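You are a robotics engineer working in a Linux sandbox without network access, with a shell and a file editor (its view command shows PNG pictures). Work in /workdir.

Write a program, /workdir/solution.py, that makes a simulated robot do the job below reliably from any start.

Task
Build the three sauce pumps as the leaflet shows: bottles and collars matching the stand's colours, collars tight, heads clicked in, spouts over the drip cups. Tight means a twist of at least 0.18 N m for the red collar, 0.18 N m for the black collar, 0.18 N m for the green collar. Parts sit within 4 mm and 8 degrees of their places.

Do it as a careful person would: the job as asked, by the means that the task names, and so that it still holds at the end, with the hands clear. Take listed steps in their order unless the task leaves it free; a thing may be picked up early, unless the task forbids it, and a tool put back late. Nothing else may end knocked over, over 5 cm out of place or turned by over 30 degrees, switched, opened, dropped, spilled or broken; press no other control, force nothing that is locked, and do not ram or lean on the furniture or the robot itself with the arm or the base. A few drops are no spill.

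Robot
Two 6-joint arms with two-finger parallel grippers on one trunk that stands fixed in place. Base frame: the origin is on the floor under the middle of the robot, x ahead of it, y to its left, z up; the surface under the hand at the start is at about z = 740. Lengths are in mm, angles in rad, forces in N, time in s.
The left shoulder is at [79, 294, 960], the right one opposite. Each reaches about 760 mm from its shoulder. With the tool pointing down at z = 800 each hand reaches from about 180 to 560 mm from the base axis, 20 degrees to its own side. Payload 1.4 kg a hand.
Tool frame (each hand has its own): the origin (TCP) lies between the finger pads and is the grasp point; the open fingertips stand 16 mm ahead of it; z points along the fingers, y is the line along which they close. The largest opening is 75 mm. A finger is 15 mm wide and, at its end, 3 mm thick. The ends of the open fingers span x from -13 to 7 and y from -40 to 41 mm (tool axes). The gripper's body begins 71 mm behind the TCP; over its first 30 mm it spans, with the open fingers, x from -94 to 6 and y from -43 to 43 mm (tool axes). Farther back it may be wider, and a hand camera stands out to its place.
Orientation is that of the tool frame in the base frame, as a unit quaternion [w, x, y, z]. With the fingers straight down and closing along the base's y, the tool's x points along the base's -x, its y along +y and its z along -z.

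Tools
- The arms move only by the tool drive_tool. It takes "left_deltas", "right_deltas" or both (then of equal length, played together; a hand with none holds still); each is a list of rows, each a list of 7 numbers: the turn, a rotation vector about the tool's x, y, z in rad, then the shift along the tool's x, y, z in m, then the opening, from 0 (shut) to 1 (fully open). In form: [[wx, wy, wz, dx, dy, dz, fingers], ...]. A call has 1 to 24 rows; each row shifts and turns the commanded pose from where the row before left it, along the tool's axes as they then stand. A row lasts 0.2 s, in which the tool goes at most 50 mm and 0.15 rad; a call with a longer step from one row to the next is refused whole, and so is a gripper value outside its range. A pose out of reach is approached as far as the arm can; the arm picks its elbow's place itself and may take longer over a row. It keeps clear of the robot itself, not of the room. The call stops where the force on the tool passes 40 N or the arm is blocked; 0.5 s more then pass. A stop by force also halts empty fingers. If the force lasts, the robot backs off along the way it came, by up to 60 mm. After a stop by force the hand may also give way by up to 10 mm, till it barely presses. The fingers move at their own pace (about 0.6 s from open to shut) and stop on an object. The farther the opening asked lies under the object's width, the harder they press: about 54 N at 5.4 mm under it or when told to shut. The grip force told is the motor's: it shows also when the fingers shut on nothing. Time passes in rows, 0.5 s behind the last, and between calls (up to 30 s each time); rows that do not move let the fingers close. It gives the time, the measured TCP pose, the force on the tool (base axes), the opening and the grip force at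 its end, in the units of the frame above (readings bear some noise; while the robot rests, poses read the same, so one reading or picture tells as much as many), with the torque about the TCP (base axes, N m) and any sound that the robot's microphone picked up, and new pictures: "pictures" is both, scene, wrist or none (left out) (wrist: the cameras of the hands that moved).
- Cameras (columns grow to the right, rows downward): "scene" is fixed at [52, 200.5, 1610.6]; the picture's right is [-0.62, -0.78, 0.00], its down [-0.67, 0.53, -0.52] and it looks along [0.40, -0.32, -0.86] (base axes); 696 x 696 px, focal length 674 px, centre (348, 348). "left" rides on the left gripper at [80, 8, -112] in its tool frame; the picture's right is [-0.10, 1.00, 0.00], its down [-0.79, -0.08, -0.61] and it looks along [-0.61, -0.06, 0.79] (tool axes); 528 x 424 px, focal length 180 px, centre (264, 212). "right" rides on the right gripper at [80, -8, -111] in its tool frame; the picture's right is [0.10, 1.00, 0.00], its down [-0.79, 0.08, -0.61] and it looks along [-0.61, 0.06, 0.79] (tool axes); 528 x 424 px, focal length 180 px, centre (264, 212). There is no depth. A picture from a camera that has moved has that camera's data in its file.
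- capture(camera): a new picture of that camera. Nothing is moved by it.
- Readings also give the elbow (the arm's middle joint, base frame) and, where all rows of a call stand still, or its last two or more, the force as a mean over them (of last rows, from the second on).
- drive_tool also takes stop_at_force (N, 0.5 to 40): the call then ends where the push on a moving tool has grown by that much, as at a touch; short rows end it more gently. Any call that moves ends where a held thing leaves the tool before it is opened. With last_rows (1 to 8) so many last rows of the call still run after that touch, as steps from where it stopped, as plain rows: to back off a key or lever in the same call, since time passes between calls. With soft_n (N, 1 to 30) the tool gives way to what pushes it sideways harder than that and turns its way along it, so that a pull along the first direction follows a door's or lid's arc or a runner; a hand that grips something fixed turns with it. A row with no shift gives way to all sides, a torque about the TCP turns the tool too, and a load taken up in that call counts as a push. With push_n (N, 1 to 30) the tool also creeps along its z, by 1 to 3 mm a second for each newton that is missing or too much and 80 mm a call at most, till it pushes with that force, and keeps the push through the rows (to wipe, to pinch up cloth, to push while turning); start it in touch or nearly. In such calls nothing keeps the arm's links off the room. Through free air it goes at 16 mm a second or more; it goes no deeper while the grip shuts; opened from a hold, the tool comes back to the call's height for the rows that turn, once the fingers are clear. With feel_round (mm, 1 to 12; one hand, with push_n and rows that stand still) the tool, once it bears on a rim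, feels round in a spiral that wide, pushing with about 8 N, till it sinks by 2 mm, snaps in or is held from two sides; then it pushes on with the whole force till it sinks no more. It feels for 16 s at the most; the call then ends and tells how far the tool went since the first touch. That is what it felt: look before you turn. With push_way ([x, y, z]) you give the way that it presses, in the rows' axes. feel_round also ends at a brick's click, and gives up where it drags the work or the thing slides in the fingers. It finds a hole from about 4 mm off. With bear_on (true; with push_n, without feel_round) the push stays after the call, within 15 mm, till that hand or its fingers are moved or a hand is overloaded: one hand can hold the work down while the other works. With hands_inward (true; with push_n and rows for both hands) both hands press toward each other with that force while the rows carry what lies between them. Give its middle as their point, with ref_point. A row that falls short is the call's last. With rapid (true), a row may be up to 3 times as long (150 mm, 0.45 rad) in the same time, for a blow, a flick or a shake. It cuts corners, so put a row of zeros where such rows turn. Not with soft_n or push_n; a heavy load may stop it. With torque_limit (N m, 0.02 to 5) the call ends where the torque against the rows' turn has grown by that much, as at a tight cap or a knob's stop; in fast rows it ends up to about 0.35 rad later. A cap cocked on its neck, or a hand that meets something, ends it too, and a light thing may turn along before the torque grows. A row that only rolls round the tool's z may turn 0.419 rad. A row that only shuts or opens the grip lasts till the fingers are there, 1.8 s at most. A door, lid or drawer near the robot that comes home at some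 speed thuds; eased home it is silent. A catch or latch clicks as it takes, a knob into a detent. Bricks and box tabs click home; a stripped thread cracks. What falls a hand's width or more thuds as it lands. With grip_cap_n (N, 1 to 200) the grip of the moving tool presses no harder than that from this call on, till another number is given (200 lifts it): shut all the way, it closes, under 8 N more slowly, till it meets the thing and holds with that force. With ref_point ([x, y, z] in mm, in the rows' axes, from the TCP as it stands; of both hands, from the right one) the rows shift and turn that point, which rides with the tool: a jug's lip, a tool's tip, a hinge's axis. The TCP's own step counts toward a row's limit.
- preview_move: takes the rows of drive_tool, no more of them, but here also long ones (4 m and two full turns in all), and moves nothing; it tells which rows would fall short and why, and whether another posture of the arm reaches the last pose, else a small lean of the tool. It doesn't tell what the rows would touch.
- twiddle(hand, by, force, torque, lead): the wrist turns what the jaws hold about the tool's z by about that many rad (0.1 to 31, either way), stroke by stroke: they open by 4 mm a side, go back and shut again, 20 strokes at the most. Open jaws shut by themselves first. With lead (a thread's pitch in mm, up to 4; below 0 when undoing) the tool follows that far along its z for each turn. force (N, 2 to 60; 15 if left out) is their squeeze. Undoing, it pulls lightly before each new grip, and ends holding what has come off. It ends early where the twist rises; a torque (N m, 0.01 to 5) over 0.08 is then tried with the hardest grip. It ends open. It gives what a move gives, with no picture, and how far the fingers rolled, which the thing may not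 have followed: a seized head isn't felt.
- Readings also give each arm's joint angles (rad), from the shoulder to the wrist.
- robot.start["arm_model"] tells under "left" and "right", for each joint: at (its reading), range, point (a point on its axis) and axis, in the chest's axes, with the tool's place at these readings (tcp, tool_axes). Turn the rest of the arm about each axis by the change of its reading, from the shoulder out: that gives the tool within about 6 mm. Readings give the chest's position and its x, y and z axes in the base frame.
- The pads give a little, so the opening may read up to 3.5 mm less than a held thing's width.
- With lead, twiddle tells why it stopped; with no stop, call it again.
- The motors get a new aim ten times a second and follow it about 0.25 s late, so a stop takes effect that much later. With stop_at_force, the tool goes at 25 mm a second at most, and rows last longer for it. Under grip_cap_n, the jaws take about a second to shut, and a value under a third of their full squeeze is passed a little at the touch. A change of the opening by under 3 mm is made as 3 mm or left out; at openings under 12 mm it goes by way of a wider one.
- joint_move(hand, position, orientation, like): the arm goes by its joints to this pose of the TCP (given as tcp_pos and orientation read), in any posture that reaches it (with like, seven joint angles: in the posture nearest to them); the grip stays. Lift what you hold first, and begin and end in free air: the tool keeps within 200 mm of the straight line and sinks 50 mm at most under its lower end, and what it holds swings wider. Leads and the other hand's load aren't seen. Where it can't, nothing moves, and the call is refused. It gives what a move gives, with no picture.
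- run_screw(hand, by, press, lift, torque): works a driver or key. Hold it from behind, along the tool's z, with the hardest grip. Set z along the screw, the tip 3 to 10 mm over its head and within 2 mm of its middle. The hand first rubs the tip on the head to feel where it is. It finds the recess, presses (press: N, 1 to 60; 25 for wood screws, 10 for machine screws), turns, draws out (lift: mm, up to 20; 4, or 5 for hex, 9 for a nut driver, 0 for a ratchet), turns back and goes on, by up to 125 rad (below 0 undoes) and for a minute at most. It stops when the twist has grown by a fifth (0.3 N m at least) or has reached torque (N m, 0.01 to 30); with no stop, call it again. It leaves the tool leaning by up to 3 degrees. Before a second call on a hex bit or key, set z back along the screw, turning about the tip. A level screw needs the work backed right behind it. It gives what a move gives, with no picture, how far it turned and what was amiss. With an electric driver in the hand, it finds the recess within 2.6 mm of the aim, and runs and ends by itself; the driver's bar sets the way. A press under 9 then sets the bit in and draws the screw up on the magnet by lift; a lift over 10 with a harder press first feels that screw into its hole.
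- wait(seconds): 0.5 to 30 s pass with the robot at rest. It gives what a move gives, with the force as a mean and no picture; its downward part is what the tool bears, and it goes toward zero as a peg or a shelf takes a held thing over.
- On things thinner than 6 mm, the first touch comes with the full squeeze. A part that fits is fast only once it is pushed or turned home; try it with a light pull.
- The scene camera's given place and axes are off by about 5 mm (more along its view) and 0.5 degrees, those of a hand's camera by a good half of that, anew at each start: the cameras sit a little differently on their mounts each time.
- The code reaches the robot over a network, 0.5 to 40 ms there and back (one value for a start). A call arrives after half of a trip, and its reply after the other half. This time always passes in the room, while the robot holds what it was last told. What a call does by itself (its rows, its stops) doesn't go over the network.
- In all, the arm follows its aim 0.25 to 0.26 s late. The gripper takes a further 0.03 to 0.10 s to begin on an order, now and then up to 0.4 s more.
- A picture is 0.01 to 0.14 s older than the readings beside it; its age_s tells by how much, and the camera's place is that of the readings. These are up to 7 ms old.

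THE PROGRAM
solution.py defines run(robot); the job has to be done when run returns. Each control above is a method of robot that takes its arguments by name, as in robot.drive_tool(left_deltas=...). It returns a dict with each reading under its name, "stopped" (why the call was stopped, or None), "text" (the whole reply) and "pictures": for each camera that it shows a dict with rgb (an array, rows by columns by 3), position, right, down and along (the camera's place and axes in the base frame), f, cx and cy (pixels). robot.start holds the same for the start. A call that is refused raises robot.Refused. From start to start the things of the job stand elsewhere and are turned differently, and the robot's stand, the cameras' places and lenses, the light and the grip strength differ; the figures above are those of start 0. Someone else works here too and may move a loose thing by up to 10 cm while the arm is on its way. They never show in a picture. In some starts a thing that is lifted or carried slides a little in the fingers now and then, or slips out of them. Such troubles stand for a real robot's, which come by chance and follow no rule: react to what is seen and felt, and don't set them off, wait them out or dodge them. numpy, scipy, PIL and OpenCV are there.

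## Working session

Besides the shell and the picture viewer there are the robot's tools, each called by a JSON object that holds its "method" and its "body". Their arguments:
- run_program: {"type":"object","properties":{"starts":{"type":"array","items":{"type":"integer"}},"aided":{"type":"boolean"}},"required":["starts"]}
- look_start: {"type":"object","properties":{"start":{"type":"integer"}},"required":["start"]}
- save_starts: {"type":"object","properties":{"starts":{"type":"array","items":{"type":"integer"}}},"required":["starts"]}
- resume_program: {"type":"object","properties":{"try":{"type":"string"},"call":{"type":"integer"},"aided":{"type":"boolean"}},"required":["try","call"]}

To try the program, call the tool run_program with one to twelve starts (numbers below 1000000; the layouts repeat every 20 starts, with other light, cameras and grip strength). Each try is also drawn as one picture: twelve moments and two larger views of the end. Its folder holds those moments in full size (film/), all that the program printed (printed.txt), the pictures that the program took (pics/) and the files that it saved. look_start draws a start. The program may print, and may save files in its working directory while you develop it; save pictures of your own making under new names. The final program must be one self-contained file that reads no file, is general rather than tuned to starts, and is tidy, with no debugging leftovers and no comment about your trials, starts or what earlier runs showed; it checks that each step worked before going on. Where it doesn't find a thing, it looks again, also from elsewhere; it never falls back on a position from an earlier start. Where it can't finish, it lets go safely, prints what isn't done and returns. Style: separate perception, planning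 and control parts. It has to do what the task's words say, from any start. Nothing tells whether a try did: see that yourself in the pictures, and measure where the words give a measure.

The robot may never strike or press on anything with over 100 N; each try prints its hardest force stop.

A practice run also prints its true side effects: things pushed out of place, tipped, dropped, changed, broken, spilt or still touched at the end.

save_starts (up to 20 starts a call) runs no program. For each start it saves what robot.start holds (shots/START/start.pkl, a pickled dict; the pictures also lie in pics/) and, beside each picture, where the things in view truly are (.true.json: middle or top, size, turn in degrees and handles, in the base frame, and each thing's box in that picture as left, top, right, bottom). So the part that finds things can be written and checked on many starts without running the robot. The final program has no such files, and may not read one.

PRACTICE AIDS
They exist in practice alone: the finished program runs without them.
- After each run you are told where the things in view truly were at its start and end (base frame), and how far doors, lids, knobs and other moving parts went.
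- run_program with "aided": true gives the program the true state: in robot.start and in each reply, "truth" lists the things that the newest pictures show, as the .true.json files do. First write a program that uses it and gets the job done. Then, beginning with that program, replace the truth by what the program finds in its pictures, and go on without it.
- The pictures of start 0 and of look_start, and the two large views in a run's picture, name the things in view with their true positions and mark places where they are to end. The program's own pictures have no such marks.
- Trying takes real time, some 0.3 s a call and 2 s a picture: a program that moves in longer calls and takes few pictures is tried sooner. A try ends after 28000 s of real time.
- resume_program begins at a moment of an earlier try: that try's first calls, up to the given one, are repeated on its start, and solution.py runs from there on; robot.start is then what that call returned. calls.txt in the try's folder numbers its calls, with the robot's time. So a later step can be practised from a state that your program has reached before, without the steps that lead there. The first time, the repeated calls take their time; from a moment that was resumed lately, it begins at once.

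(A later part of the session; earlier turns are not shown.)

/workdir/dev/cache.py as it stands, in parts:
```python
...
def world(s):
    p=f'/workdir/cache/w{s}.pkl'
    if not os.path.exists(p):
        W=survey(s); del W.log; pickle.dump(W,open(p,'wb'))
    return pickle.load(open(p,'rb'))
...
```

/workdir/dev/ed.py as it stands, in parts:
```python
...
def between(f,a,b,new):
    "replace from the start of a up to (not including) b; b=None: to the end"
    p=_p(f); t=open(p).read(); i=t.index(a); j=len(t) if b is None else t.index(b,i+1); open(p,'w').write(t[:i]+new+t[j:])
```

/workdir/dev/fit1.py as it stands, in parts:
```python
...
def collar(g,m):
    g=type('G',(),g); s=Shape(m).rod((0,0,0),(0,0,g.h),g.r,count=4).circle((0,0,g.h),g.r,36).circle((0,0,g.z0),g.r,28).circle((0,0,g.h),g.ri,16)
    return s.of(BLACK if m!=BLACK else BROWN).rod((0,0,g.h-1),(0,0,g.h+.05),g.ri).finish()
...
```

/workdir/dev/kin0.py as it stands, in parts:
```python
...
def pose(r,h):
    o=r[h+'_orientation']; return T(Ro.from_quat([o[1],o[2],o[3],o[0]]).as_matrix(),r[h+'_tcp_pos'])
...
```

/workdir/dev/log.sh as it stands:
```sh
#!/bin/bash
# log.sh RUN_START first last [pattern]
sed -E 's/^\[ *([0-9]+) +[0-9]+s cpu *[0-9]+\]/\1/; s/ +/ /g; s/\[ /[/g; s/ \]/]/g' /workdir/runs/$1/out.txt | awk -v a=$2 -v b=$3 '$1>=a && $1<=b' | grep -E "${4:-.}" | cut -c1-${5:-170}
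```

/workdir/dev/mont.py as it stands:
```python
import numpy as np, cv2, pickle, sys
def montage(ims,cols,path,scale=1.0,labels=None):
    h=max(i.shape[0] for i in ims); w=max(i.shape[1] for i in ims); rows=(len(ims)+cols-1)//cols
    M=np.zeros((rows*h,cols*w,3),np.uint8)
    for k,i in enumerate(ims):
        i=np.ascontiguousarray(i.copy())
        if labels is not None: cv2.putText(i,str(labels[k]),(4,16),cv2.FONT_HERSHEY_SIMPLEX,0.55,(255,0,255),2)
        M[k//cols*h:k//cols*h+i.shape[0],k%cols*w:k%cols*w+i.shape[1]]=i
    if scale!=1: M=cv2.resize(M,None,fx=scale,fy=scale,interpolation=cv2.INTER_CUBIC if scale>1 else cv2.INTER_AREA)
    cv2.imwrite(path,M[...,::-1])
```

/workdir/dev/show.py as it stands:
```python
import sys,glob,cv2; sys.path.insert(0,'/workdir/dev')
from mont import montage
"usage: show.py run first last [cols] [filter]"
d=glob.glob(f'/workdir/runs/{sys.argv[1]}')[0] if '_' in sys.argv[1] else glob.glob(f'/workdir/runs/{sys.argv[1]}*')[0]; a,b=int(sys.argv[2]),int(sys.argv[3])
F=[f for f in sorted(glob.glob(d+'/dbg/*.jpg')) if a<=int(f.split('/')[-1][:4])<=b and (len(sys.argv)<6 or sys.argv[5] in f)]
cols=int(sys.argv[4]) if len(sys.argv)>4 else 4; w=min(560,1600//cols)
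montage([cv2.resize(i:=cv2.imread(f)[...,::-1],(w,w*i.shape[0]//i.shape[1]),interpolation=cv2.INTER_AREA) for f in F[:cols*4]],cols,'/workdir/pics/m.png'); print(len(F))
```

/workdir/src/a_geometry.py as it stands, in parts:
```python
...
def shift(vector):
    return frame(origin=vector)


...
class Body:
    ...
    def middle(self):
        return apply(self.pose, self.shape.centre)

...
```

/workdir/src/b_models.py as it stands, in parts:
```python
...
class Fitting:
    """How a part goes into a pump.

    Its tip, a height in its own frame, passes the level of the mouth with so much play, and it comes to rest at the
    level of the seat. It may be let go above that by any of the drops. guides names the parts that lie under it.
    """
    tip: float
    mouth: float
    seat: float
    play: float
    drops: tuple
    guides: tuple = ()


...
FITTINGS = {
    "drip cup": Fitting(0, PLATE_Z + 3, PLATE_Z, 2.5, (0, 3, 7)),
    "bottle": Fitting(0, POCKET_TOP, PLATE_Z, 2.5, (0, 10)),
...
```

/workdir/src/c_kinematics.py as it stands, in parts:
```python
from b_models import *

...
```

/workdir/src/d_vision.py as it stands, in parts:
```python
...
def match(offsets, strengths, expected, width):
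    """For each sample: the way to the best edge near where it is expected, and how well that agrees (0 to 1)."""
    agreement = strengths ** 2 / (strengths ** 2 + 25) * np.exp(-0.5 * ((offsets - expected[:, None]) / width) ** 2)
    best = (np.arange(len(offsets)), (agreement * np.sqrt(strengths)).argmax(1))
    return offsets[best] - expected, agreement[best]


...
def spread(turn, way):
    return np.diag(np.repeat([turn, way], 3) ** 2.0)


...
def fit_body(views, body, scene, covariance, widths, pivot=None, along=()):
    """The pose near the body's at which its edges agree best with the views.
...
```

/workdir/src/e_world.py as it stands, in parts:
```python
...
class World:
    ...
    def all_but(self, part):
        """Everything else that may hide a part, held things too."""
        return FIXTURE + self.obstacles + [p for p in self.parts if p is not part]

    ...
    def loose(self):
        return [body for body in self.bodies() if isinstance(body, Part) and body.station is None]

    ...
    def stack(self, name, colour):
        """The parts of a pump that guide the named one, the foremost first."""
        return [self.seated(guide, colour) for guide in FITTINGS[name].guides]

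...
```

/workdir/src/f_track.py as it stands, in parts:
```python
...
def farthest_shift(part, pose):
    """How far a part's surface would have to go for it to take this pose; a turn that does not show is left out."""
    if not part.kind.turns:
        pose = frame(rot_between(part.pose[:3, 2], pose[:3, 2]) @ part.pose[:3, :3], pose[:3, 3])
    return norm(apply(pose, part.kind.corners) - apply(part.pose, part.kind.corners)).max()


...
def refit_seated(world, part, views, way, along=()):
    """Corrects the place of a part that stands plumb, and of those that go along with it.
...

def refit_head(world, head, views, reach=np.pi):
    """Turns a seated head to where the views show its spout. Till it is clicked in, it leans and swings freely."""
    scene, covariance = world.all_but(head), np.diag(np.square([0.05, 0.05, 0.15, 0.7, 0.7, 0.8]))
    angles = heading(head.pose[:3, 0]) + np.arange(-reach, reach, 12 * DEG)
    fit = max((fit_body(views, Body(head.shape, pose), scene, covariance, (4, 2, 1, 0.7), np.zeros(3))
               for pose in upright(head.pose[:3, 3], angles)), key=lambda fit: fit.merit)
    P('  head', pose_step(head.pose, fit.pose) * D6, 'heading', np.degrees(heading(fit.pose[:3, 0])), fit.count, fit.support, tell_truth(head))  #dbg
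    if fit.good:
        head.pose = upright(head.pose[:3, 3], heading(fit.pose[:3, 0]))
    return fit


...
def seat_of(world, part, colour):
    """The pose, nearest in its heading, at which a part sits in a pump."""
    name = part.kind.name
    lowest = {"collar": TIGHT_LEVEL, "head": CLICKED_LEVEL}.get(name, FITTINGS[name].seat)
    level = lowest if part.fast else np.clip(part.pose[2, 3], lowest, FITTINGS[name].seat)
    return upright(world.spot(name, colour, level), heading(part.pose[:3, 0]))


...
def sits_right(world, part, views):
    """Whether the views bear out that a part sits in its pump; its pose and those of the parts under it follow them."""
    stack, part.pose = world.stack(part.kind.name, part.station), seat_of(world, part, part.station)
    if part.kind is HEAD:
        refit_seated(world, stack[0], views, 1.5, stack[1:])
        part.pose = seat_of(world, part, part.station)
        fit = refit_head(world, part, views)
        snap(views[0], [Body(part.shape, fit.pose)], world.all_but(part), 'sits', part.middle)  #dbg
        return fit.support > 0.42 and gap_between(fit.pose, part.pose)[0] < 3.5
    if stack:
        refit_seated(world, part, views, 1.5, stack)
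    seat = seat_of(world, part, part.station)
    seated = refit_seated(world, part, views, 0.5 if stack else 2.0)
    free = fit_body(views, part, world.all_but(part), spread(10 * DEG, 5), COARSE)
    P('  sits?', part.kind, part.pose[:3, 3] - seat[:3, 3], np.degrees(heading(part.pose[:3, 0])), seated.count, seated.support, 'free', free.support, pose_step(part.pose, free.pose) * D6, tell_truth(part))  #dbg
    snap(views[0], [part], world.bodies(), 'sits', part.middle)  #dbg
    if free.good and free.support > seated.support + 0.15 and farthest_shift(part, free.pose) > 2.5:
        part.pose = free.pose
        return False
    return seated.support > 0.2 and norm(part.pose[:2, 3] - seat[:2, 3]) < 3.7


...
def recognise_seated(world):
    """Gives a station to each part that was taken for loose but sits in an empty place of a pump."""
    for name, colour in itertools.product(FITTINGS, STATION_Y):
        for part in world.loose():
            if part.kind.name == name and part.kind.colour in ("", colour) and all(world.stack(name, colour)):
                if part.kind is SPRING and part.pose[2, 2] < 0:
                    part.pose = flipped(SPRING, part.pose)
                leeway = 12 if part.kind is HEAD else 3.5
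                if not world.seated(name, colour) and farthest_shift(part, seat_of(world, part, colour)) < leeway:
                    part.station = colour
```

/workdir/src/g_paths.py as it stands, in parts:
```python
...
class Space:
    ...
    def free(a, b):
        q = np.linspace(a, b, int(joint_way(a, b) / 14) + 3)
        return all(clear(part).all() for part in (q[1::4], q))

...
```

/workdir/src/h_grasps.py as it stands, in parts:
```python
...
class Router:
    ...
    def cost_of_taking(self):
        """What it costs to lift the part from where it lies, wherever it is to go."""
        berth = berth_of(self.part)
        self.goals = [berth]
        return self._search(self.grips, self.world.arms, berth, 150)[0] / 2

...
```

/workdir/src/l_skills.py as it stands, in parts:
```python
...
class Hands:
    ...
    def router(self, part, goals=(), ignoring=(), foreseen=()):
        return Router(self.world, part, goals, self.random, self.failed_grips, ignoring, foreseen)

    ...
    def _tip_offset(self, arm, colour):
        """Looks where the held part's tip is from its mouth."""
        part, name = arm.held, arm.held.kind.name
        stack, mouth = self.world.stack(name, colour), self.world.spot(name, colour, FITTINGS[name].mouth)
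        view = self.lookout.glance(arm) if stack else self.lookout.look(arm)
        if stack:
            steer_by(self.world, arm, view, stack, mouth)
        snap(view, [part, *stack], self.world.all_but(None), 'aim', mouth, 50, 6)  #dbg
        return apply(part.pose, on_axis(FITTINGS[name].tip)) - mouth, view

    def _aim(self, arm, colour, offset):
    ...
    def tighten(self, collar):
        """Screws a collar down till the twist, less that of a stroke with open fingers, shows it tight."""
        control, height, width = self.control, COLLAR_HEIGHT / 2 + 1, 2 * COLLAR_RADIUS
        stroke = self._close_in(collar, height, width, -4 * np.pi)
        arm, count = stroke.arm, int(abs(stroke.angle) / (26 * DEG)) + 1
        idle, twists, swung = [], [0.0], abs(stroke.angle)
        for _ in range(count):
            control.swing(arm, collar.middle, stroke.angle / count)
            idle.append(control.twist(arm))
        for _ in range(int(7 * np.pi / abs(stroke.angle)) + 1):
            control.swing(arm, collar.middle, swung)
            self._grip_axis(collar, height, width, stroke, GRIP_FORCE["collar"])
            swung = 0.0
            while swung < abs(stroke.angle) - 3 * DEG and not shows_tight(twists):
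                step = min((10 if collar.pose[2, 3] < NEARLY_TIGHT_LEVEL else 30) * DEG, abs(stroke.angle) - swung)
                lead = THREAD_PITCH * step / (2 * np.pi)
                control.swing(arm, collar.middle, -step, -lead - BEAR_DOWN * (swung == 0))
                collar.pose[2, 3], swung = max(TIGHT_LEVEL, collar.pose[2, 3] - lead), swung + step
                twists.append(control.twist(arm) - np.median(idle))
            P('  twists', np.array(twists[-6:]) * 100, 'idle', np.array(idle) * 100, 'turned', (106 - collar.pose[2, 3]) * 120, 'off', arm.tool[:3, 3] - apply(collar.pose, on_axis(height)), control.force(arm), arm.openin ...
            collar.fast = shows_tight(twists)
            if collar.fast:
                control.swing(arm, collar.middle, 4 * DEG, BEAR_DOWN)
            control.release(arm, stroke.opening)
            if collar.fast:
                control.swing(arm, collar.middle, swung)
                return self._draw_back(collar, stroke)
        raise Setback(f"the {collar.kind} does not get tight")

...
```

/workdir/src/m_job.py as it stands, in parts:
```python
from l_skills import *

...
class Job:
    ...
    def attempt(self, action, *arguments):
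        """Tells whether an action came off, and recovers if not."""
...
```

View /workdir/pics/m.png

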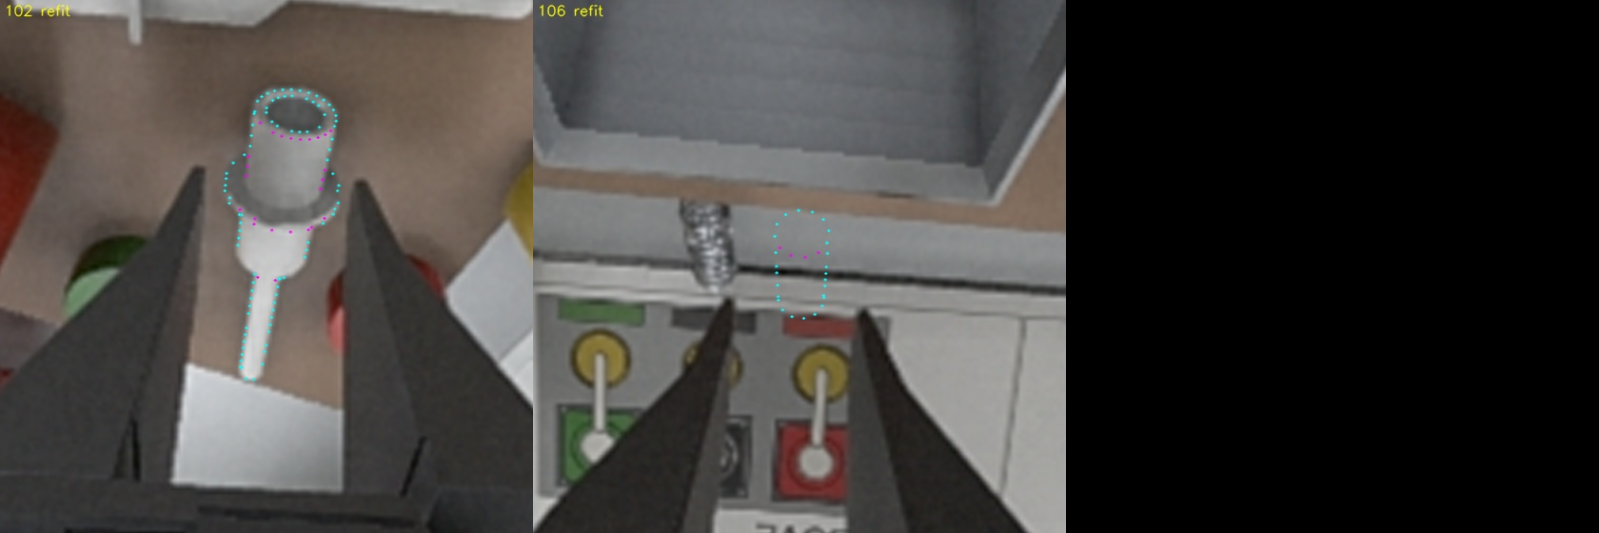

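```bash
cd /workdir; dev/e <<'E'
between('m_job','''        for part in sorted(self.world.loose(), key=lambda part: part.middle[0]):
            if part.kind.name not in''','    def do(self','''
        def shut_in(part):
            return (part.kind.name not in ("drip cup", "bottle") and abs(part.middle[1]) < 195 and part.middle[0] > 0
                    and self.hands.router(part, foreseen=foreseen).cost_of_taking() > 5)

        for _ in range(3):
            parts = sorted(self.world.loose(), key=lambda part: part.middle[0])
            if all([self.attempt(self.hands.set_aside, part) for part in parts if part in self.world.parts and shut_in(part)]):
                break

''')
E
grep -h "sits?" runs/040_start*/out.txt | awk '{print}' | cut -c1-230 | grep -v "drip cup" | grep -E "spring|collar" | head -70
```

```text
[ 370   468s cpu  65]   sits? green collar [-0.02 -0.02 -0.  ] -108.24 21 0.72 free 0.72 [ 1.06 -2.68 -0.01  0.73  0.63  2.01] | true-est [-232.22  294.38 -109.7 ] tilt 16 (est 0) yaw 92.0 age 32
[ 443   570s cpu  67]   sits? green collar [-0.2  -0.21  0.  ] -109.89 50 0.63 free 0.77 [ 2.14  0.22 -0.    0.55  1.79 -1.88] | true-est [-232.4   293.62 -105.  ] tilt 16 (est 0) yaw 92.0 age 105
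[ 478   602s cpu  70]   sits? black collar [-0.23 -0.64  0.  ] -96.36 25 0.73 free 0.82 [ 0.01  2.47  0.01 -0.79 -0.02  2.23] | true-est [-0.15  0.    1.85] tilt 0 (est 0) yaw -47.0 age 0
[ 558   706s cpu  71]   sits? black collar [-0.02 -0.21  0.  ] -95.68 62 0.64 free 0.7 [ 1.87  0.06 -0.    0.61  1.78 -1.75] | true-est [-0.68 -1.18  0.  ] tilt 0 (est 0) yaw 123.0 age 0
[ 593   736s cpu  74]   sits? red collar [-0.05  0.05  0.  ] 131.09 54 0.78 free 0.81 [ 1.09 -0.41 -0.    0.16  0.27  0.12] | true-est [-0.13 -0.25  0.79] tilt 0 (est 0) yaw 130.0 age 0
[ 663   830s cpu  75]   sits? red collar [-0.05  0.04  0.  ] 131.06 63 0.65 free 0.74 [ 2.05  0.76 -0.01 -0.18  1.01 -0.68] | true-est [-0.56 -1.4   0.  ] tilt 0 (est 0) yaw -64.0 age 0
[ 719   876s cpu  80]   sits? spring [ 0.   -0.82  0.  ] 131.75 26 0.51 free 0.69 [-4.56 -0.72 -0.05 -1.49 -2.62 -1.97] | true-est [-0.19 -0.31  0.1 ] tilt 0 (est 0) yaw 72.0 age 0
[ 723   884s cpu  80]   sits? spring [-0.14  0.1   0.  ] 131.95 30 0.47 free 0.59 [ 6.86 -0.38  0.06  0.39  4.03 -1.45] | true-est [-0.28 -0.9   0.1 ] tilt 0 (est 0) yaw 72.0 age 0
[ 756   919s cpu  90]   sits? spring [-0.32 -0.3   0.  ] 14.47 27 0.47 free 0.53 [-1.73  2.85  0.04 -6.99 -2.65 -3.69] | true-est [0.94 1.82 0.1 ] tilt 0 (est 0) yaw 38.0 age 0
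[ 839  1016s cpu 109]   sits? spring [ 0.13 -0.03  0.  ] -60.29 29 0.5 free 0.56 [-5.57  3.43  0.16 -1.74 -2.95  0.19] | true-est [-54.72 -11.77   0.1 ] tilt 0 (est 0) yaw 101.0 age 0
[ 529   760s cpu 117]   sits? green collar [0.01 0.   0.  ] -48.6 74 0.76 free 0.8 [-1.32  0.05  0.    0.1  -0.22 -0.72] 
[ 596   854s cpu 118]   sits? green collar [-0.4  -0.81  0.  ] -44.79 63 0.49 free 0.56 [-3.26 -1.92 -0.11  0.22 -1.02  0.09] 
[ 643   896s cpu 121]   sits? black collar [0.05 0.14 0.  ] -49.71 40 0.57 free 0.63 [-0.74 -1.7   0.    0.73 -0.64 -0.29] | true-est [ 0.95 -0.03  0.  ] tilt 0 (est 0) yaw -120.0 age 0
[ 707   992s cpu 122]   sits? black collar [-0.46 -0.81  0.  ] -49.77 57 0.58 free 0.6 [ 3.5   0.42  0.01  1.37  3.16 -2.67] | true-est [-1.39  1.38  0.  ] tilt 0 (est 0) yaw 47.0 age 0
[ 749  1033s cpu 125]   sits? red collar [-0.16  0.01  0.  ] 23.26 71 0.71 free 0.84 [ 1.43 -2.14  0.    1.19  0.86 -1.58] | true-est [-1.98  0.33  0.  ] tilt 0 (est 0) yaw -3.0 age 0
[ 813  1122s cpu 127]   sits? red collar [ 0.11 -0.04  0.  ] 23.11 61 0.69 free 0.73 [ 0.86  1.03  0.01 -0.11  0.14  0.25] | true-est [-0.77  1.09  0.  ] tilt 0 (est 0) yaw 165.0 age 0
[ 842  1152s cpu 129]   sits? spring [0.44 0.75 0.  ] 142.87 23 0.44 free 0.59 [ 5.23 -2.74 -0.02 -1.04 -0.6  -0.8 ] | true-est [-1.05 -1.5   0.1 ] tilt 0 (est 0) yaw 127.0 age 0
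[ 877  1194s cpu 133]   sits? spring [-0.81 -0.03  0.  ] 129.09 23 0.37 free 0.6 [ -6.44 -11.56   0.     4.65  -3.33  -0.82] | true-est [-0.43  1.34  0.1 ] tilt 0 (est 0) yaw -61.0 age 0
[ 881  1204s cpu 133]   sits? spring [0.07 0.19 0.  ] 127.14 26 0.27 free 0.52 [-9.27  3.22  0.07 -6.68 -4.71 -5.4 ] | true-est [-2.53  0.85  0.1 ] tilt 0 (est 0) yaw -61.0 age 0
[ 399   554s cpu 223]   sits? red collar [-0.01 -0.01  0.  ] -24.09 40 0.77 free 0.78 [-0.7   0.27 -0.    0.46 -0.24 -0.08] | true-est [-0.25  0.33  0.  ] tilt 0 (est 0) yaw -50.0 age 0
[ 478   654s cpu 225]   sits? red collar [-0.16 -0.04  0.  ] -23.31 39 0.81 free 0.85 [-0.47 -1.51  0.   -0.04 -0.2   0.  ] | true-est [-0.57  0.37  0.  ] tilt 0 (est 0) yaw 121.0 age 0
[ 513   692s cpu 227]   sits? green collar [-0.01  0.09  0.  ] 22.88 38 0.7 free 0.73 [-0.27  0.25  0.    0.06  0.03 -0.05] | true-est [-227.59  365.52 -109.82] tilt 20 (est 0) yaw 167.0 age 35
[ 594   791s cpu 228]   sits? green collar [-0.03 -0.22  0.  ] 21.63 54 0.49 free 0.59 [-0.29  1.04  0.   -0.38 -0.34  1.7 ] | true-est [-0.41  1.35  0.  ] tilt 0 (est 0) yaw -109.0 age 0
[ 623   823s cpu 231]   sits? spring [-0.19  0.06  0.  ] -22.88 12 0.41 free 0.69 [-8.14  2.79 -0.05 -0.2  -4.65  3.84] | true-est [ 0.99 -0.21  0.1 ] tilt 0 (est 0) yaw 103.0 age 0
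[ 627   829s cpu 232]   sits? spring [-0.38  0.22  0.  ] -22.79 29 0.53 free 0.6 [ 1.32  6.3  -0.08 -1.42 -0.04 -0.43] | true-est [ 1.19 -0.44  0.1 ] tilt 0 (est 0) yaw 103.0 age 0
[ 660   861s cpu 234]   sits? spring [ 0.07 -0.28  0.  ] 25.03 13 0.42 free 0.56 [-4.4   6.93  0.03 -3.91 -2.54 -3.03] | true-est [0.34 0.49 0.1 ] tilt 0 (est 0) yaw -75.0 age 0
[ 534   716s cpu 142]   sits? green collar [ 0.15 -0.13 -0.  ] -47.42 43 0.65 free 0.72 [-2.51 -0.61 -0.    0.95 -1.19  0.12] 
[ 605   815s cpu 144]   sits? green collar [0.33 0.15 0.  ] -46.63 61 0.62 free 0.66 [ 1.71 -1.11 -0.02  0.24  0.43 -0.35] | true-est [-0.14 -0.07 -0.  ] tilt 0 (est 0) yaw 19.0 age 0
[ 639   846s cpu 146]   sits? black collar [ 0.17 -0.43  0.  ] -97.6 55 0.65 free 0.82 [ 3.34 -3.13 -0.03  1.71 -0.14 -2.12] | true-est [0.21 0.19 1.16] tilt 0 (est 0) yaw 178.0 age 0
[ 643   856s cpu 147]   sits? black collar [0.   0.49 0.  ] -92.96 66 0.28 free 0.6 [ 3.31  0.08 -0.01  0.51  0.22  3.46] | true-est [ 0.45 -0.56  3.28] tilt 0 (est 0) yaw 178.0 age 0
[ 722   976s cpu 151]   sits? black collar [-0.04  0.09  0.  ] -94.42 63 0.61 free 0.65 [-1.04 -0.29  0.    0.08 -0.17  0.32] | true-est [ 0.33 -0.77  0.  ] tilt 0 (est 0) yaw -15.0 age 0
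[ 768  1016s cpu 153]   sits? red collar [-0.38  0.2   0.  ] -35.96 40 0.85 free 0.9 [-0.22 -0.48  0.   -1.32  1.05  0.68] | true-est [1.04 0.49 0.  ] tilt 0 (est 0) yaw 68.0 age 0
[ 849  1125s cpu 155]   sits? red collar [ 0.13 -0.21  0.  ] -37.73 57 0.78 free 0.81 [ 1.39 -1.32  0.    0.21  0.31  0.41] | true-est [-0.15 -0.17  0.  ] tilt 0 (est 0) yaw -126.0 age 0
[ 882  1167s cpu 158]   sits? spring [-0.17 -0.44  0.  ] 142.97 21 0.5 free 0.68 [ 1.51 12.05  0.04 -5.99 -0.77 -2.04] | true-est [ 0.37 -0.68  0.1 ] tilt 0 (est 0) yaw 157.0 age 0
[ 887  1176s cpu 158]   sits? spring [-0.1  -0.25  0.  ] 143.76 28 0.4 free 0.42 [-3.73 -0.55  0.    0.15 -2.49 -0.55] | true-est [ 0.19 -0.67  0.1 ] tilt 0 (est 0) yaw 157.0 age 0
[1029  1299s cpu 167]   sits? spring [-0.3   0.01  0.  ] -94.83 24 0.44 free 0.73 [ 4.24  3.11 -0.12 -0.29  1.76 -4.5 ] | true-est [0.06 1.43 0.1 ] tilt 0 (est 0) yaw 111.0 age 0
[1034  1312s cpu 168]   sits? spring [ 0.15 -0.78  0.  ] -95.99 27 0.47 free 0.59 [ 6.26 -3.36  0.06  1.66  5.36 -0.09] | true-est [-0.26  1.98  0.1 ] tilt 0 (est 0) yaw 111.0 age 0
[1116  1406s cpu 182]   sits? spring [-0.27  0.17  0.  ] 48.96 26 0.49 free 0.61 [ 5.29 -6.9  -0.12  3.83  3.04 -0.89] | true-est [-28.04  -5.28  37.1 ] tilt 0 (est 0) yaw 118.0 age 10
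[ 356   453s cpu  72]   sits? green collar [-0.11 -0.08  0.  ] 109.18 41 0.62 free 0.72 [ 4.21  3.81 -0.03 -1.02  0.98  0.8 ] | true-est [-0.22 -0.12  0.  ] tilt 0 (est 0) yaw 88.0 age 0
[ 420   543s cpu  74]   sits? green collar [ 0.15 -0.14  0.  ] 107.19 38 0.61 free 0.66 [ 3.25  1.84  0.03 -0.59  1.01 -0.62] | true-est [-1.12 -0.4   0.  ] tilt 0 (est 0) yaw -107.0 age 0
[ 455   576s cpu  77]   sits? black collar [-0.09 -0.17  0.  ] 120.1 35 0.63 free 0.7 [ 5.74  5.52 -0.02 -2.44  2.78 -3.  ] | true-est [-1.86  1.1  -0.  ] tilt 0 (est 0) yaw -45.0 age 0
[ 517   663s cpu  78]   sits? black collar [-0.21 -0.17  0.  ] 119.75 54 0.5 free 0.62 [-1.98  0.44 -0.   -0.21 -0.38 -1.79] | true-est [-0.32  0.06 -0.  ] tilt 0 (est 0) yaw 125.0 age 0
[ 550   700s cpu  81]   sits? red collar [ 0.19  0.22 -0.  ] 132.4 32 0.73 free 0.8 [ 3.45  3.2  -0.04 -0.77  0.87  0.52] | true-est [-0.75 -0.23  0.59] tilt 0 (est 0) yaw -127.0 age 0
[ 619   794s cpu  83]   sits? red collar [-0.44 -0.15  0.  ] 131.2 47 0.53 free 0.56 [ 3.04 -1.14 -0.02  0.13  1.36 -0.87] | true-est [-0.28 -0.26 -0.  ] tilt 0 (est 0) yaw 42.0 age 0
[ 648   824s cpu  85]   sits? spring [-0.06 -0.13  0.  ] 133.54 13 0.49 free 0.73 [ 1.29  0.13 -0.01  2.26  0.07 -0.74] | true-est [-1.15 -0.6   0.1 ] tilt 0 (est 0) yaw 170.0 age 0
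[ 683   859s cpu  90]   sits? spring [-0.01 -0.29  0.  ] 24.04 24 0.5 free 0.61 [-0.9  -5.29  0.01 -0.46 -0.25 -1.74] | true-est [-0.05 -0.5   0.1 ] tilt 0 (est 0) yaw 82.0 age 0
[ 766   958s cpu 109]   sits? spring [-0.31 -0.33  0.  ] -25.0 24 0.42 free 0.59 [ 8.56 -5.74  0.04  0.26  7.05 -3.66] | true-est [-18.09  -5.79   0.1 ] tilt 0 (est 0) yaw 49.0 age 0
[ 770   966s cpu 110]   sits? spring [-0.1  -0.36  0.  ] -23.69 28 0.59 free 0.55 [-3.26  1.9   0.   -2.16 -3.02 -1.86] | true-est [-19.11  -5.83   0.1 ] tilt 0 (est 0) yaw 49.0 age 0
[ 578   919s cpu 133]   sits? black collar [-0.82  0.47  0.  ] 118.64 51 0.63 free 0.72 [-1.04 -0.17 -0.    0.12  0.12 -1.81] | true-est [-0.91 -0.82  0.  ] tilt 0 (est 0) yaw 0.0 age 0
[ 640  1008s cpu 135]   sits? black collar [0.11 0.   0.  ] 118.16 49 0.57 free 0.62 [ 3.4  -0.48 -0.01  0.02  0.59 -0.54] | true-est [-0.61 -0.46  0.  ] tilt 0 (est 0) yaw 168.0 age 0
[ 674  1044s cpu 138]   sits? red collar [0.3 0.3 0. ] 131.44 42 0.73 free 0.69 [-1.4  -0.27 -0.    0.3  -0.31  0.13] | true-est [-0.84 -0.83  1.16] tilt 0 (est 0) yaw 172.0 age 0
[ 747  1140s cpu 139]   sits? red collar [ 0.29 -0.4   0.  ] 131.75 49 0.63 free 0.72 [ 2.27  1.18  0.   -0.17  1.16 -0.61] | true-est [-1.31 -1.16  0.  ] tilt 0 (est 0) yaw -22.0 age 0
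[ 782  1175s cpu 142]   sits? spring [ 0.47 -0.23  0.  ] -94.79 12 0.75 free 0.81 [-1.54 -0.02  0.01  0.34 -0.99 -0.52] | true-est [-1.81 -0.33  0.1 ] tilt 0 (est 0) yaw 28.0 age 0
[ 815  1207s cpu 144]   sits? spring [-0.28  0.13  0.  ] -12.47 24 0.47 free 0.6 [-2.01 -9.27 -0.01  5.38 -0.81 -0.12] | true-est [0.53 0.47 0.1 ] tilt 0 (est 0) yaw 170.0 age 0
[ 469   641s cpu 123]   sits? green collar [0.19 0.2  0.  ] 121.14 30 0.6 free 0.66 [ 4.18 -1.45 -0.01  0.51  0.96  0.79] | true-est [-204.45  211.35 -104.92] tilt 0 (est 0) yaw 119.0 age 59
[ 543   738s cpu 125]   sits? green collar [-0.38 -0.18  0.  ] 121.31 31 0.58 free 0.67 [ 4.33 -2.58 -0.03  0.55  0.83  0.68] | true-est [-1.4   0.37  0.  ] tilt 0 (est 0) yaw 85.0 age 0
[ 579   772s cpu 127]   sits? black collar [ 0.02 -0.49  0.  ] -84.38 38 0.61 free 0.61 [ 3.36  3.86 -0.14 -0.86  1.03  0.22] | true-est [-0.47  0.32  0.32] tilt 0 (est 0) yaw -74.0 age 0
[ 647   869s cpu 129]   sits? black collar [0.03 0.37 0.  ] -87.68 32 0.25 free 0.44 [-1.77 -2.27 -0.05  0.37 -2.18  3.79] | true-est [-1.64 -0.33  0.  ] tilt 0 (est 0) yaw 97.0 age 0
[ 651   878s cpu 129]   sits? black collar [-0.57  0.14  0.  ] -85.32 48 0.7 free 0.74 [-1.53  0.11 -0.   -0.14 -0.31  0.49] | true-est [-0.68 -0.37  0.  ] tilt 0 (est 0) yaw 97.0 age 0
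[ 683   910s cpu 132]   sits? red collar [-0.44  0.39  0.  ] -35.85 38 0.84 free 0.89 [-0.29  0.47 -0.   -1.28  0.9   0.69] | true-est [0.13 0.39 0.  ] tilt 0 (est 0) yaw -140.0 age 0
[ 754  1011s cpu 133]   sits? red collar [-0.02  0.14  0.  ] -35.81 36 0.73 free 0.78 [ 1.02  2.   -0.01 -0.36  0.2   0.65] | true-est [-0.56  0.09  0.  ] tilt 0 (est 0) yaw 26.0 age 0
[ 797  1059s cpu 137]   sits? spring [ 0.62 -0.81  0.  ] 143.65 21 0.52 free 0.7 [ 1.3   9.45  0.02 -5.3   0.09  0.21] | true-est [0.01 1.6  0.1 ] tilt 0 (est 0) yaw 55.0 age 0
[ 802  1070s cpu 137]   sits? spring [0.52 0.37 0.  ] 143.72 31 0.37 free 0.51 [ 5.91 -1.8  -0.02  1.04  3.68 -1.33] | true-est [-0.07  0.32  0.1 ] tilt 0 (est 0) yaw 55.0 age 0
[ 834  1099s cpu 141]   sits? spring [-0.46 -0.82  0.  ] -84.4 18 0.53 free 0.66 [-2.49  0.25 -0.02  0.43  1.49 -2.93] | true-est [-0.57  1.56  0.1 ] tilt 0 (est 0) yaw -103.0 age 0
[ 984  1220s cpu 150]   sits? spring [ 0.47 -0.11  0.  ] -95.87 17 0.36 free 0.53 [ 2.95 -6.02  0.01  3.65 -0.54 -1.17] | true-est [-1.51  0.63  0.1 ] tilt 0 (est 0) yaw -18.0 age 0
[ 989  1230s cpu 151]   sits? spring [-0.37 -0.33  0.  ] -95.23 28 0.63 free 0.61 [ 4.22  2.33 -0.02 -1.38  2.17  0.78] | true-est [-0.65  0.92  0.1 ] tilt 0 (est 0) yaw -18.0 age 0
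```

```bash
cd /workdir; dev/e <<'E'
sub('b_models','''    level of the seat. It may be let go above that by any of the drops. guides names the parts that lie under it.
''','''    level of the seat. It may be let go above that by any of the drops. Within the snug distance of its seat it can lie
    in no other way. guides names the parts that lie under it.
''')
sub('b_models','    drops: tuple\n','    drops: tuple\n    snug: float\n')
between('b_models','    "drip cup": Fitting(','}\n\n\n# Cuts','''    "drip cup": Fitting(0, PLATE_Z + 3, PLATE_Z, 2.5, (0, 3, 7), 2.5),
    "bottle": Fitting(0, POCKET_TOP, PLATE_Z, 2.5, (0, 10), 5),
    "tube": Fitting(0, NECK_TOP, NECK_TOP - FLANGE_Z, 3.0, (0, 12, 24), 5, ("bottle",)),
    "collar": Fitting(COLLAR_CEILING, TUBE_TOP, 106.0, 0.6, (1,), 7, ("tube", "bottle")),
    "spring": Fitting(0, TUBE_TOP, SPRING_TOP - SPRING_HEIGHT, 0.6, (2, 8, 13), 13, ("tube", "collar", "bottle")),
    "head": Fitting(0, SPRING_TOP, 127.0, 0.6, (0,), 12, ("tube", "collar", "bottle", "spring")),
''')
sub('f_track','''    if stack:
        refit_seated(world, part, views, 1.5, stack)
    seat = seat_of''','''    if stack:
        refit_seated(world, part, views, 1.5, stack)
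    if part.kind.name == "collar" and not part.fast:
        refit_level(world, part, views)
    seat = seat_of''')
sub('f_track','farthest_shift(part, free.pose) > 2.5:','farthest_shift(part, free.pose) > FITTINGS[name].snug:')
sub('f_track','''    stack, part.pose = world.stack(part.kind.name, part.station), seat_of(world, part, part.station)
    if part.kind is HEAD:''','''    name = part.kind.name
    stack, part.pose = world.stack(name, part.station), seat_of(world, part, part.station)
    if part.kind is HEAD:''')
sub('f_track','if part.kind.name == "collar" and not part.fast:','if name == "collar" and not part.fast:')
sub('f_track','''def refit_head(''','''def refit_level(world, collar, views):
    """A loose collar rests higher by up to a pitch, as the starts of the threads happen to meet."""
    def support(pose):
        return fit_body(views, Body(collar.shape, pose), world.all_but(collar), spread(0.002, 0.3), FINE[1:]).support

    higher = shift(0.8 * THREAD_PITCH * EZ) @ collar.pose
    if support(higher) > support(collar.pose) + 0.1:
        collar.pose = higher


def refit_head(''')
sub('f_track','''    level = lowest if part.fast else np.clip(part.pose[2, 3], lowest, FITTINGS[name].seat)''','''    highest = FITTINGS[name].seat + THREAD_PITCH * (name == "collar")
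    level = lowest if part.fast else np.clip(part.pose[2, 3], lowest, highest)''')
sub('f_track','''                leeway = 12 if part.kind is HEAD else 3.5
''','''                leeway = max(FITTINGS[name].snug, 3.5)
''')
sub('l_skills','int(7 * np.pi / abs(stroke.angle))','int(8 * np.pi / abs(stroke.angle))')
E
dev/log.sh 040_start6 888 1000 'PLAN|SETBACK|TASK|ENTERED|rim|depth|in hand|slip|seated' 210 | head -70
```

```text
898 in hand spring [-0.43 -0.15 -0.25 -0.22 -0.07 -0.14]
900 slip? 21 0.61 22 0.64 0.24
900 PLAN leave spring [-48.97 -164.22 63.23] 1.4 r(55,-1,160 w14 tilt30)
903 slip? 23 0.53 23 0.8 4.6
903 in hand spring [-0.04 -7.24 -0.02 -0.4 -0.08 -0.27]
903 in hand spring [-0.03 -0.12 -0.02 -0.01 -0. -0.]
903 PLAN leave spring [57.25 -1.79 172.09] 1.34 r(55,-2,160 w14 tilt38)
905 slip? 22 0.81 20 0.82 0.39
907 seated black bottle [0.39 0.02 -0.18] 31 0.51
907 seated black collar [-0.08 -0.01 0.06] 14 0.75
907 seated tube [-0.01 -0.01 0.21] 45 0.76
916 ENTERED -0.32 of 16.0 from [-0.88 -0.3 5.44] | true-est [-0.78 -2.27 2.78] tilt 7 (est 1) yaw -95.0 age 1
917 on rim at [-0.51 0.62 0.21]
917 slip? 23 0.81 26 0.84 0.71
917 depth says -0.01
921 ENTERED -0.22 of 16.0 from [0.12 -0.49 2.25] | true-est [0.9 -2.48 0.89] tilt 7 (est 1) yaw -95.0 age 1
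922 on rim at [-0.58 -0.68 0.08]
922 slip? 24 0.6 22 0.74 1.48
932 ENTERED -0.15 of 16.0 from [-0.52 -0.61 2.74] | true-est [-0.19 -2.19 0.96] tilt 8 (est 2) yaw -95.0 age 1
933 on rim at [-0.04 0.28 -0.05]
933 slip? 22 0.69 24 0.76 0.98
943 ENTERED -0.34 of 16.0 from [-0.26 0.57 5.14] | true-est [1.25 -2.62 3.77] tilt 8 (est 2) yaw -95.0 age 1
944 on rim at [-0.43 0.83 0.19]
944 slip? 22 0.8 24 0.82 0.7
950 ENTERED -0.11 of 16.0 from [0.28 -0.79 2.94] | true-est [1.04 -1.84 0.99] tilt 8 (est 1) yaw -95.0 age 1
951 on rim at [0.43 -0.02 -0.02]
951 slip? 23 0.65 22 0.7 1.4
961 ENTERED 0.43 of 16.0 from [-0.37 -1.98 4.35] | true-est [0.63 -2.25 2.55] tilt 8 (est 2) yaw -95.0 age 1
962 on rim at [0.45 -1.16 -0.66]
962 slip? 23 0.62 24 0.74 3.0
966 ENTERED -0.21 of 16.0 from [0.98 -0.03 2.64] | true-est [1.26 -1.24 0.89] tilt 7 (est 1) yaw -95.0 age 1
967 on rim at [0.97 0.55 0.11]
967 slip? 22 0.63 26 0.75 3.21
977 ENTERED -0.15 of 16.0 from [-0.43 -1.2 3.44] | true-est [1.6 -1.54 1.96] tilt 8 (est 2) yaw -95.0 age 1
978 on rim at [-0.48 -0.97 -0.04]
978 slip? 24 0.62 25 0.76 4.88
982 ENTERED -0.58 of 16.0 from [0.02 0.94 3.31] | true-est [1.44 -1.35 1.52] tilt 7 (est 1) yaw -95.0 age 1
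983 on rim at [-0.35 1.74 0.52]
983 slip? 21 0.79 21 0.8 0.6
985 PLAN leave spring [54.29 -1.08 174.44] 0.25 r(-123,-168,38 w14 tilt38)
988 slip? 23 0.62 20 0.63 0.34
996 SETBACK the spring does not go in None
997 TASK spring black place
997 PLAN take spring [-122.73 -176.05 22.61] 2.04 r(-124,-178,43 w14 tilt30) r(53,3,160 w14 tilt30)
```

```bash
cd /workdir; python - <<'E'
import glob,re
for f in sorted(glob.glob('runs/0[34]*/out.txt')):
    if not re.match(r'runs/0(3[5-9]|4)',f): continue
    L=open(f).read().split('\n')
    for i,l in enumerate(L):
        if 'slip?' in l and i+1<len(L) and 'in hand' in L[i+1]:
            nxt=next((x for x in L[i:i+60] if 'ENTERED' in x),'')
            print(f[5:16],l[1:5],l.split('slip?')[1],'|',re.sub(r'\s+',' ',L[i+1].split('in hand')[1]),'|',re.sub(r'\s+',' ',re.sub(r'from \[.*?\]','',nxt.split('ENTERED')[-1]))[:75])
E
python dev/show.py 040_start6 898 905 4
```

```text
036_start1/  147  32 0.62 32 0.83 4.01 |  drip cup [-0.06 -8.02 -0.03 -0.36 0.19 -0.27] |  3.69 of 3.0 aimed [0. 0. 0.] | true-est [-1.93 0.89 12.19] tilt 1 (est 1) 
036_start1/  204  60 0.36 57 0.56 4.68 |  green bottle [ 0.12 -2.38 -0.39 -0.61 -0.2 -0.41] |  9.75 of 36.3 aimed [0. 0. 0.] | true-est [-3.37 3.26 16.93] tilt 3 (est 1)
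036_start1/  313  43 0.34 57 0.65 2.69 |  tube [-0.01 -1.47 -0.01 1.6 -0.05 1.96] |  17.82 of 93.0 aimed [0. 0. 0.] | true-est [-2.65 -2.59 26.59] tilt 3 (est 
036_start12  100  36 0.61 40 0.78 2.59 |  drip cup [-0.06 5.65 -0.02 0.03 0.23 0.04] |  2.74 of 3.0 aimed [0. 0. 0.] | true-est [-1.68 3.13 7.24] tilt 6 (est 1) y
036_start12  815  60 0.47 58 0.63 4.52 |  head [-0.31 -5.44 -0.03 -0.02 -0.25 0.08] |  -0.24 of 22.9 aimed [0. 0. 0.] | true-est [-4.49 -4.72 6.25] tilt 6 (est 2
036_start19   68  44 0.46 44 0.61 2.5 |  drip cup [ 0.13 -4.83 -0.02 0.23 -0.09 1.07] |  4.54 of 3.0 aimed [0. 0. 0.] | true-est [-3.23 -0.29 13.04] tilt 5 (est 0)
036_start19  697  17 0.74 27 0.95 4.89 |  spring [ 0.03 7.86 0.02 0.8 -0.09 0.52] |  -0.87 of 11.0 aimed [0. 0. 0.] | true-est [-3.1 4.06 3.23] tilt 9 (est 1) 
036_start19  842  50 0.45 63 0.57 5.42 |  head [-0.62 -5.93 -0.37 -0.47 0.39 -0.33] |  18.96 of 22.9 aimed [0. 0. 0.] | true-est [-181.2 -148.72 -149.23] tilt 89
036_start2/  150  75 0.4 81 0.53 6.51 |  green bottle [ 0.32 -3.45 -0.18 -0.37 0.02 -0.24] |  10.89 of 36.3 aimed [0. 0. 0.] | true-est [-4.36 3.3 16.07] tilt 0 (est 1)
036_start2/  203  84 0.38 86 0.55 6.19 |  red bottle [-0.36 -4.49 0.25 1.47 -0.07 2.41] |  8.97 of 36.3 aimed [0. 0. 0.] | true-est [-3.42 -1.01 15.15] tilt 3 (est 0
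036_start2/  295  32 0.54 32 0.83 8.43 |  tube [ 0.3 6.83 0.39 -0.2 -0.04 -0.12] |  18.44 of 93.0 aimed [0. 0. 0.] | true-est [ 0.8 0.47 22.22] tilt 1 (est 1)
036_start5/  865  32 0.54 33 0.71 3.84 |  spring [ 0.27 -7.61 -0.07 1.28 0.34 3.12] |  3.77 of 22.0 aimed [0. 0. 0.] | true-est [-0.31 0.82 9.87] tilt 7 (est 0) 
040_start14  208  78 0.58 92 0.65 2.7 |  red bottle [-0.25 -1.72 -0.09 -0.49 0.1 -0.37] |  14.14 of 36.3 | true-est [-3.62 -0.76 19.31] tilt 3 (est 0) yaw 91.0 age 1
040_start14  735  32 0.36 33 0.61 2.31 |  spring [-0.49 -0.17 0.18 -1.82 -0.07 -1.24] |  9.81 of 11.0 | true-est [-1.61 0.46 13.91] tilt 2 (est 0) yaw 31.0 age 2
040_start15  102  47 0.68 48 0.81 1.96 |  drip cup [-0.45 3.49 -0.06 -0.01 0.18 0.65] |  1.82 of 3.0 | true-est [-1.02 1.23 7.32] tilt 2 (est 0) yaw 12.0 age 2
040_start15  130  45 0.56 46 0.69 2.21 |  drip cup [-0.07 3.93 -0.01 -0.07 0. 0.86] |  2.01 of 3.0 | true-est [0.33 0.64 9.51] tilt 2 (est 0) yaw -163.0 age 2
040_start15  132  47 0.63 48 0.75 3.47 |  drip cup [ 0.08 -6.12 0.02 -0.59 -0.17 -0.43] |  2.01 of 3.0 | true-est [0.33 0.64 9.51] tilt 2 (est 0) yaw -163.0 age 2
040_start15  320  49 0.53 59 0.65 26.85 |  tube [-0.04 13.06 -0.01 1.31 0.05 0.91] |  16.11 of 81.0 | true-est [ -0.58 -14.64 14.89] tilt 12 (est 1) yaw -53.0 a
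040_start15  322  63 0.51 47 0.69 24.8 |  tube [ 0.3 -12.01 0.21 -1.29 -0.2 -0.86] |  16.11 of 81.0 | true-est [ -0.58 -14.64 14.89] tilt 12 (est 1) yaw -53.0 a
040_start15  324  58 0.55 54 0.66 24.08 |  tube [-0.01 11.62 -0.01 1.32 0.16 0.91] |  16.11 of 81.0 | true-est [ -0.58 -14.64 14.89] tilt 12 (est 1) yaw -53.0 a
040_start3/  673  79 0.44 72 0.56 1.3 |  head [-0.73 2.1 0.46 -0.3 -0.21 -0.19] |  2.03 of 22.9 | true-est [-1.6 -0.73 10.92] tilt 1 (est 3) yaw -141.0 age 2
040_start6/   64  52 0.09 54 0.38 6.84 |  head [-0.5 -1.74 0.05 3.37 0.48 5.34] |  2.4 of 3.0 | true-est [1.13 1.08 7.9 ] tilt 3 (est 0) yaw -20.0 age 2
040_start6/  172  32 0.66 32 0.87 1.99 |  drip cup [-0.05 4.15 -0.01 -0. 0.16 0.23] |  3.41 of 3.0 | true-est [-2.09 2.05 10.91] tilt 4 (est 1) yaw -5.0 age 2
040_start6/  312  90 0.14 82 0.46 13.94 |  red bottle [ 0.22 -8.08 -0.01 5.79 0.26 6.89] |  12.46 of 36.3 | true-est [-6.95 -0.77 17.64] tilt 1 (est 1) yaw 89.0 age 1
040_start6/  867  22 0.37 18 0.75 3.32 |  spring [-0.23 -2.19 -0.2 -3.75 0.28 1.71] |  18.24 of 16.0 | true-est [-1.54 1.06 29.34] tilt 1 (est 0) yaw 158.0 age 1
040_start6/  903  23 0.53 23 0.8 4.6 |  spring [-0.04 -7.24 -0.02 -0.4 -0.08 -0.27] |  -0.32 of 16.0 | true-est [-0.78 -2.27 2.78] tilt 7 (est 1) yaw -95.0 age 1
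040_start6/ 1286  61 0.58 67 0.67 1.27 |  head [-0.55 -1.91 0.43 0.14 -0.23 0.53] |  1.27 of 22.9 | true-est [-0.75 -3.17 4.51] tilt 5 (est 3) yaw -132.0 age 2
040_start7/  114  44 0.62 43 0.75 1.96 |  drip cup [ 0. 3.89 0. -0.03 0.02 0.4 ] |  2.94 of 3.0 | true-est [-1.93 0.89 8.44] tilt 5 (est 0) yaw 110.0 age 2
040_start7/  207  85 0.44 89 0.52 4.96 |  red bottle [-0.59 -3.75 0.15 -0.05 -0.1 -0.04] |  9.88 of 36.3 | true-est [-3.05 -1.8 15.05] tilt 3 (est 0) yaw -90.0 age 3
040_start8/  137  42 0.39 42 0.6 1.99 |  drip cup [ 0.14 -3.84 -0.07 -0.21 -0.23 -0.13] |  2.39 of 3.0 | true-est [-0.76 1.34 7.89] tilt 2 (est 0) yaw 119.0 age 2
040_start9/  179  45 0.45 43 0.63 1.53 |  drip cup [ 0.09 2.59 -0.09 -0.43 0.05 -0.3 ] |  0.63 of 3.0 | true-est [ 1.67 -1.64 8.13] tilt 3 (est 0) yaw -89.0 age 2
040_start9/  394  63 0.15 92 0.48 60.9 |  tube [ -0.19 -31.77 0.49 0.08 -0.14 0.26] |  15.45 of 93.0 | true-est [ 0.49 -0.37 18.22] tilt 0 (est 0) yaw -48.0 age 
040_start9/ 1076  63 0.43 69 0.51 6.08 |  head [ 1.13 -8.99 0.1 2. -0.55 -0.01] |  17.06 of 22.9 | true-est [ 1.62 2.53 21.11] tilt 10 (est 1) yaw -151.0 age
3
```

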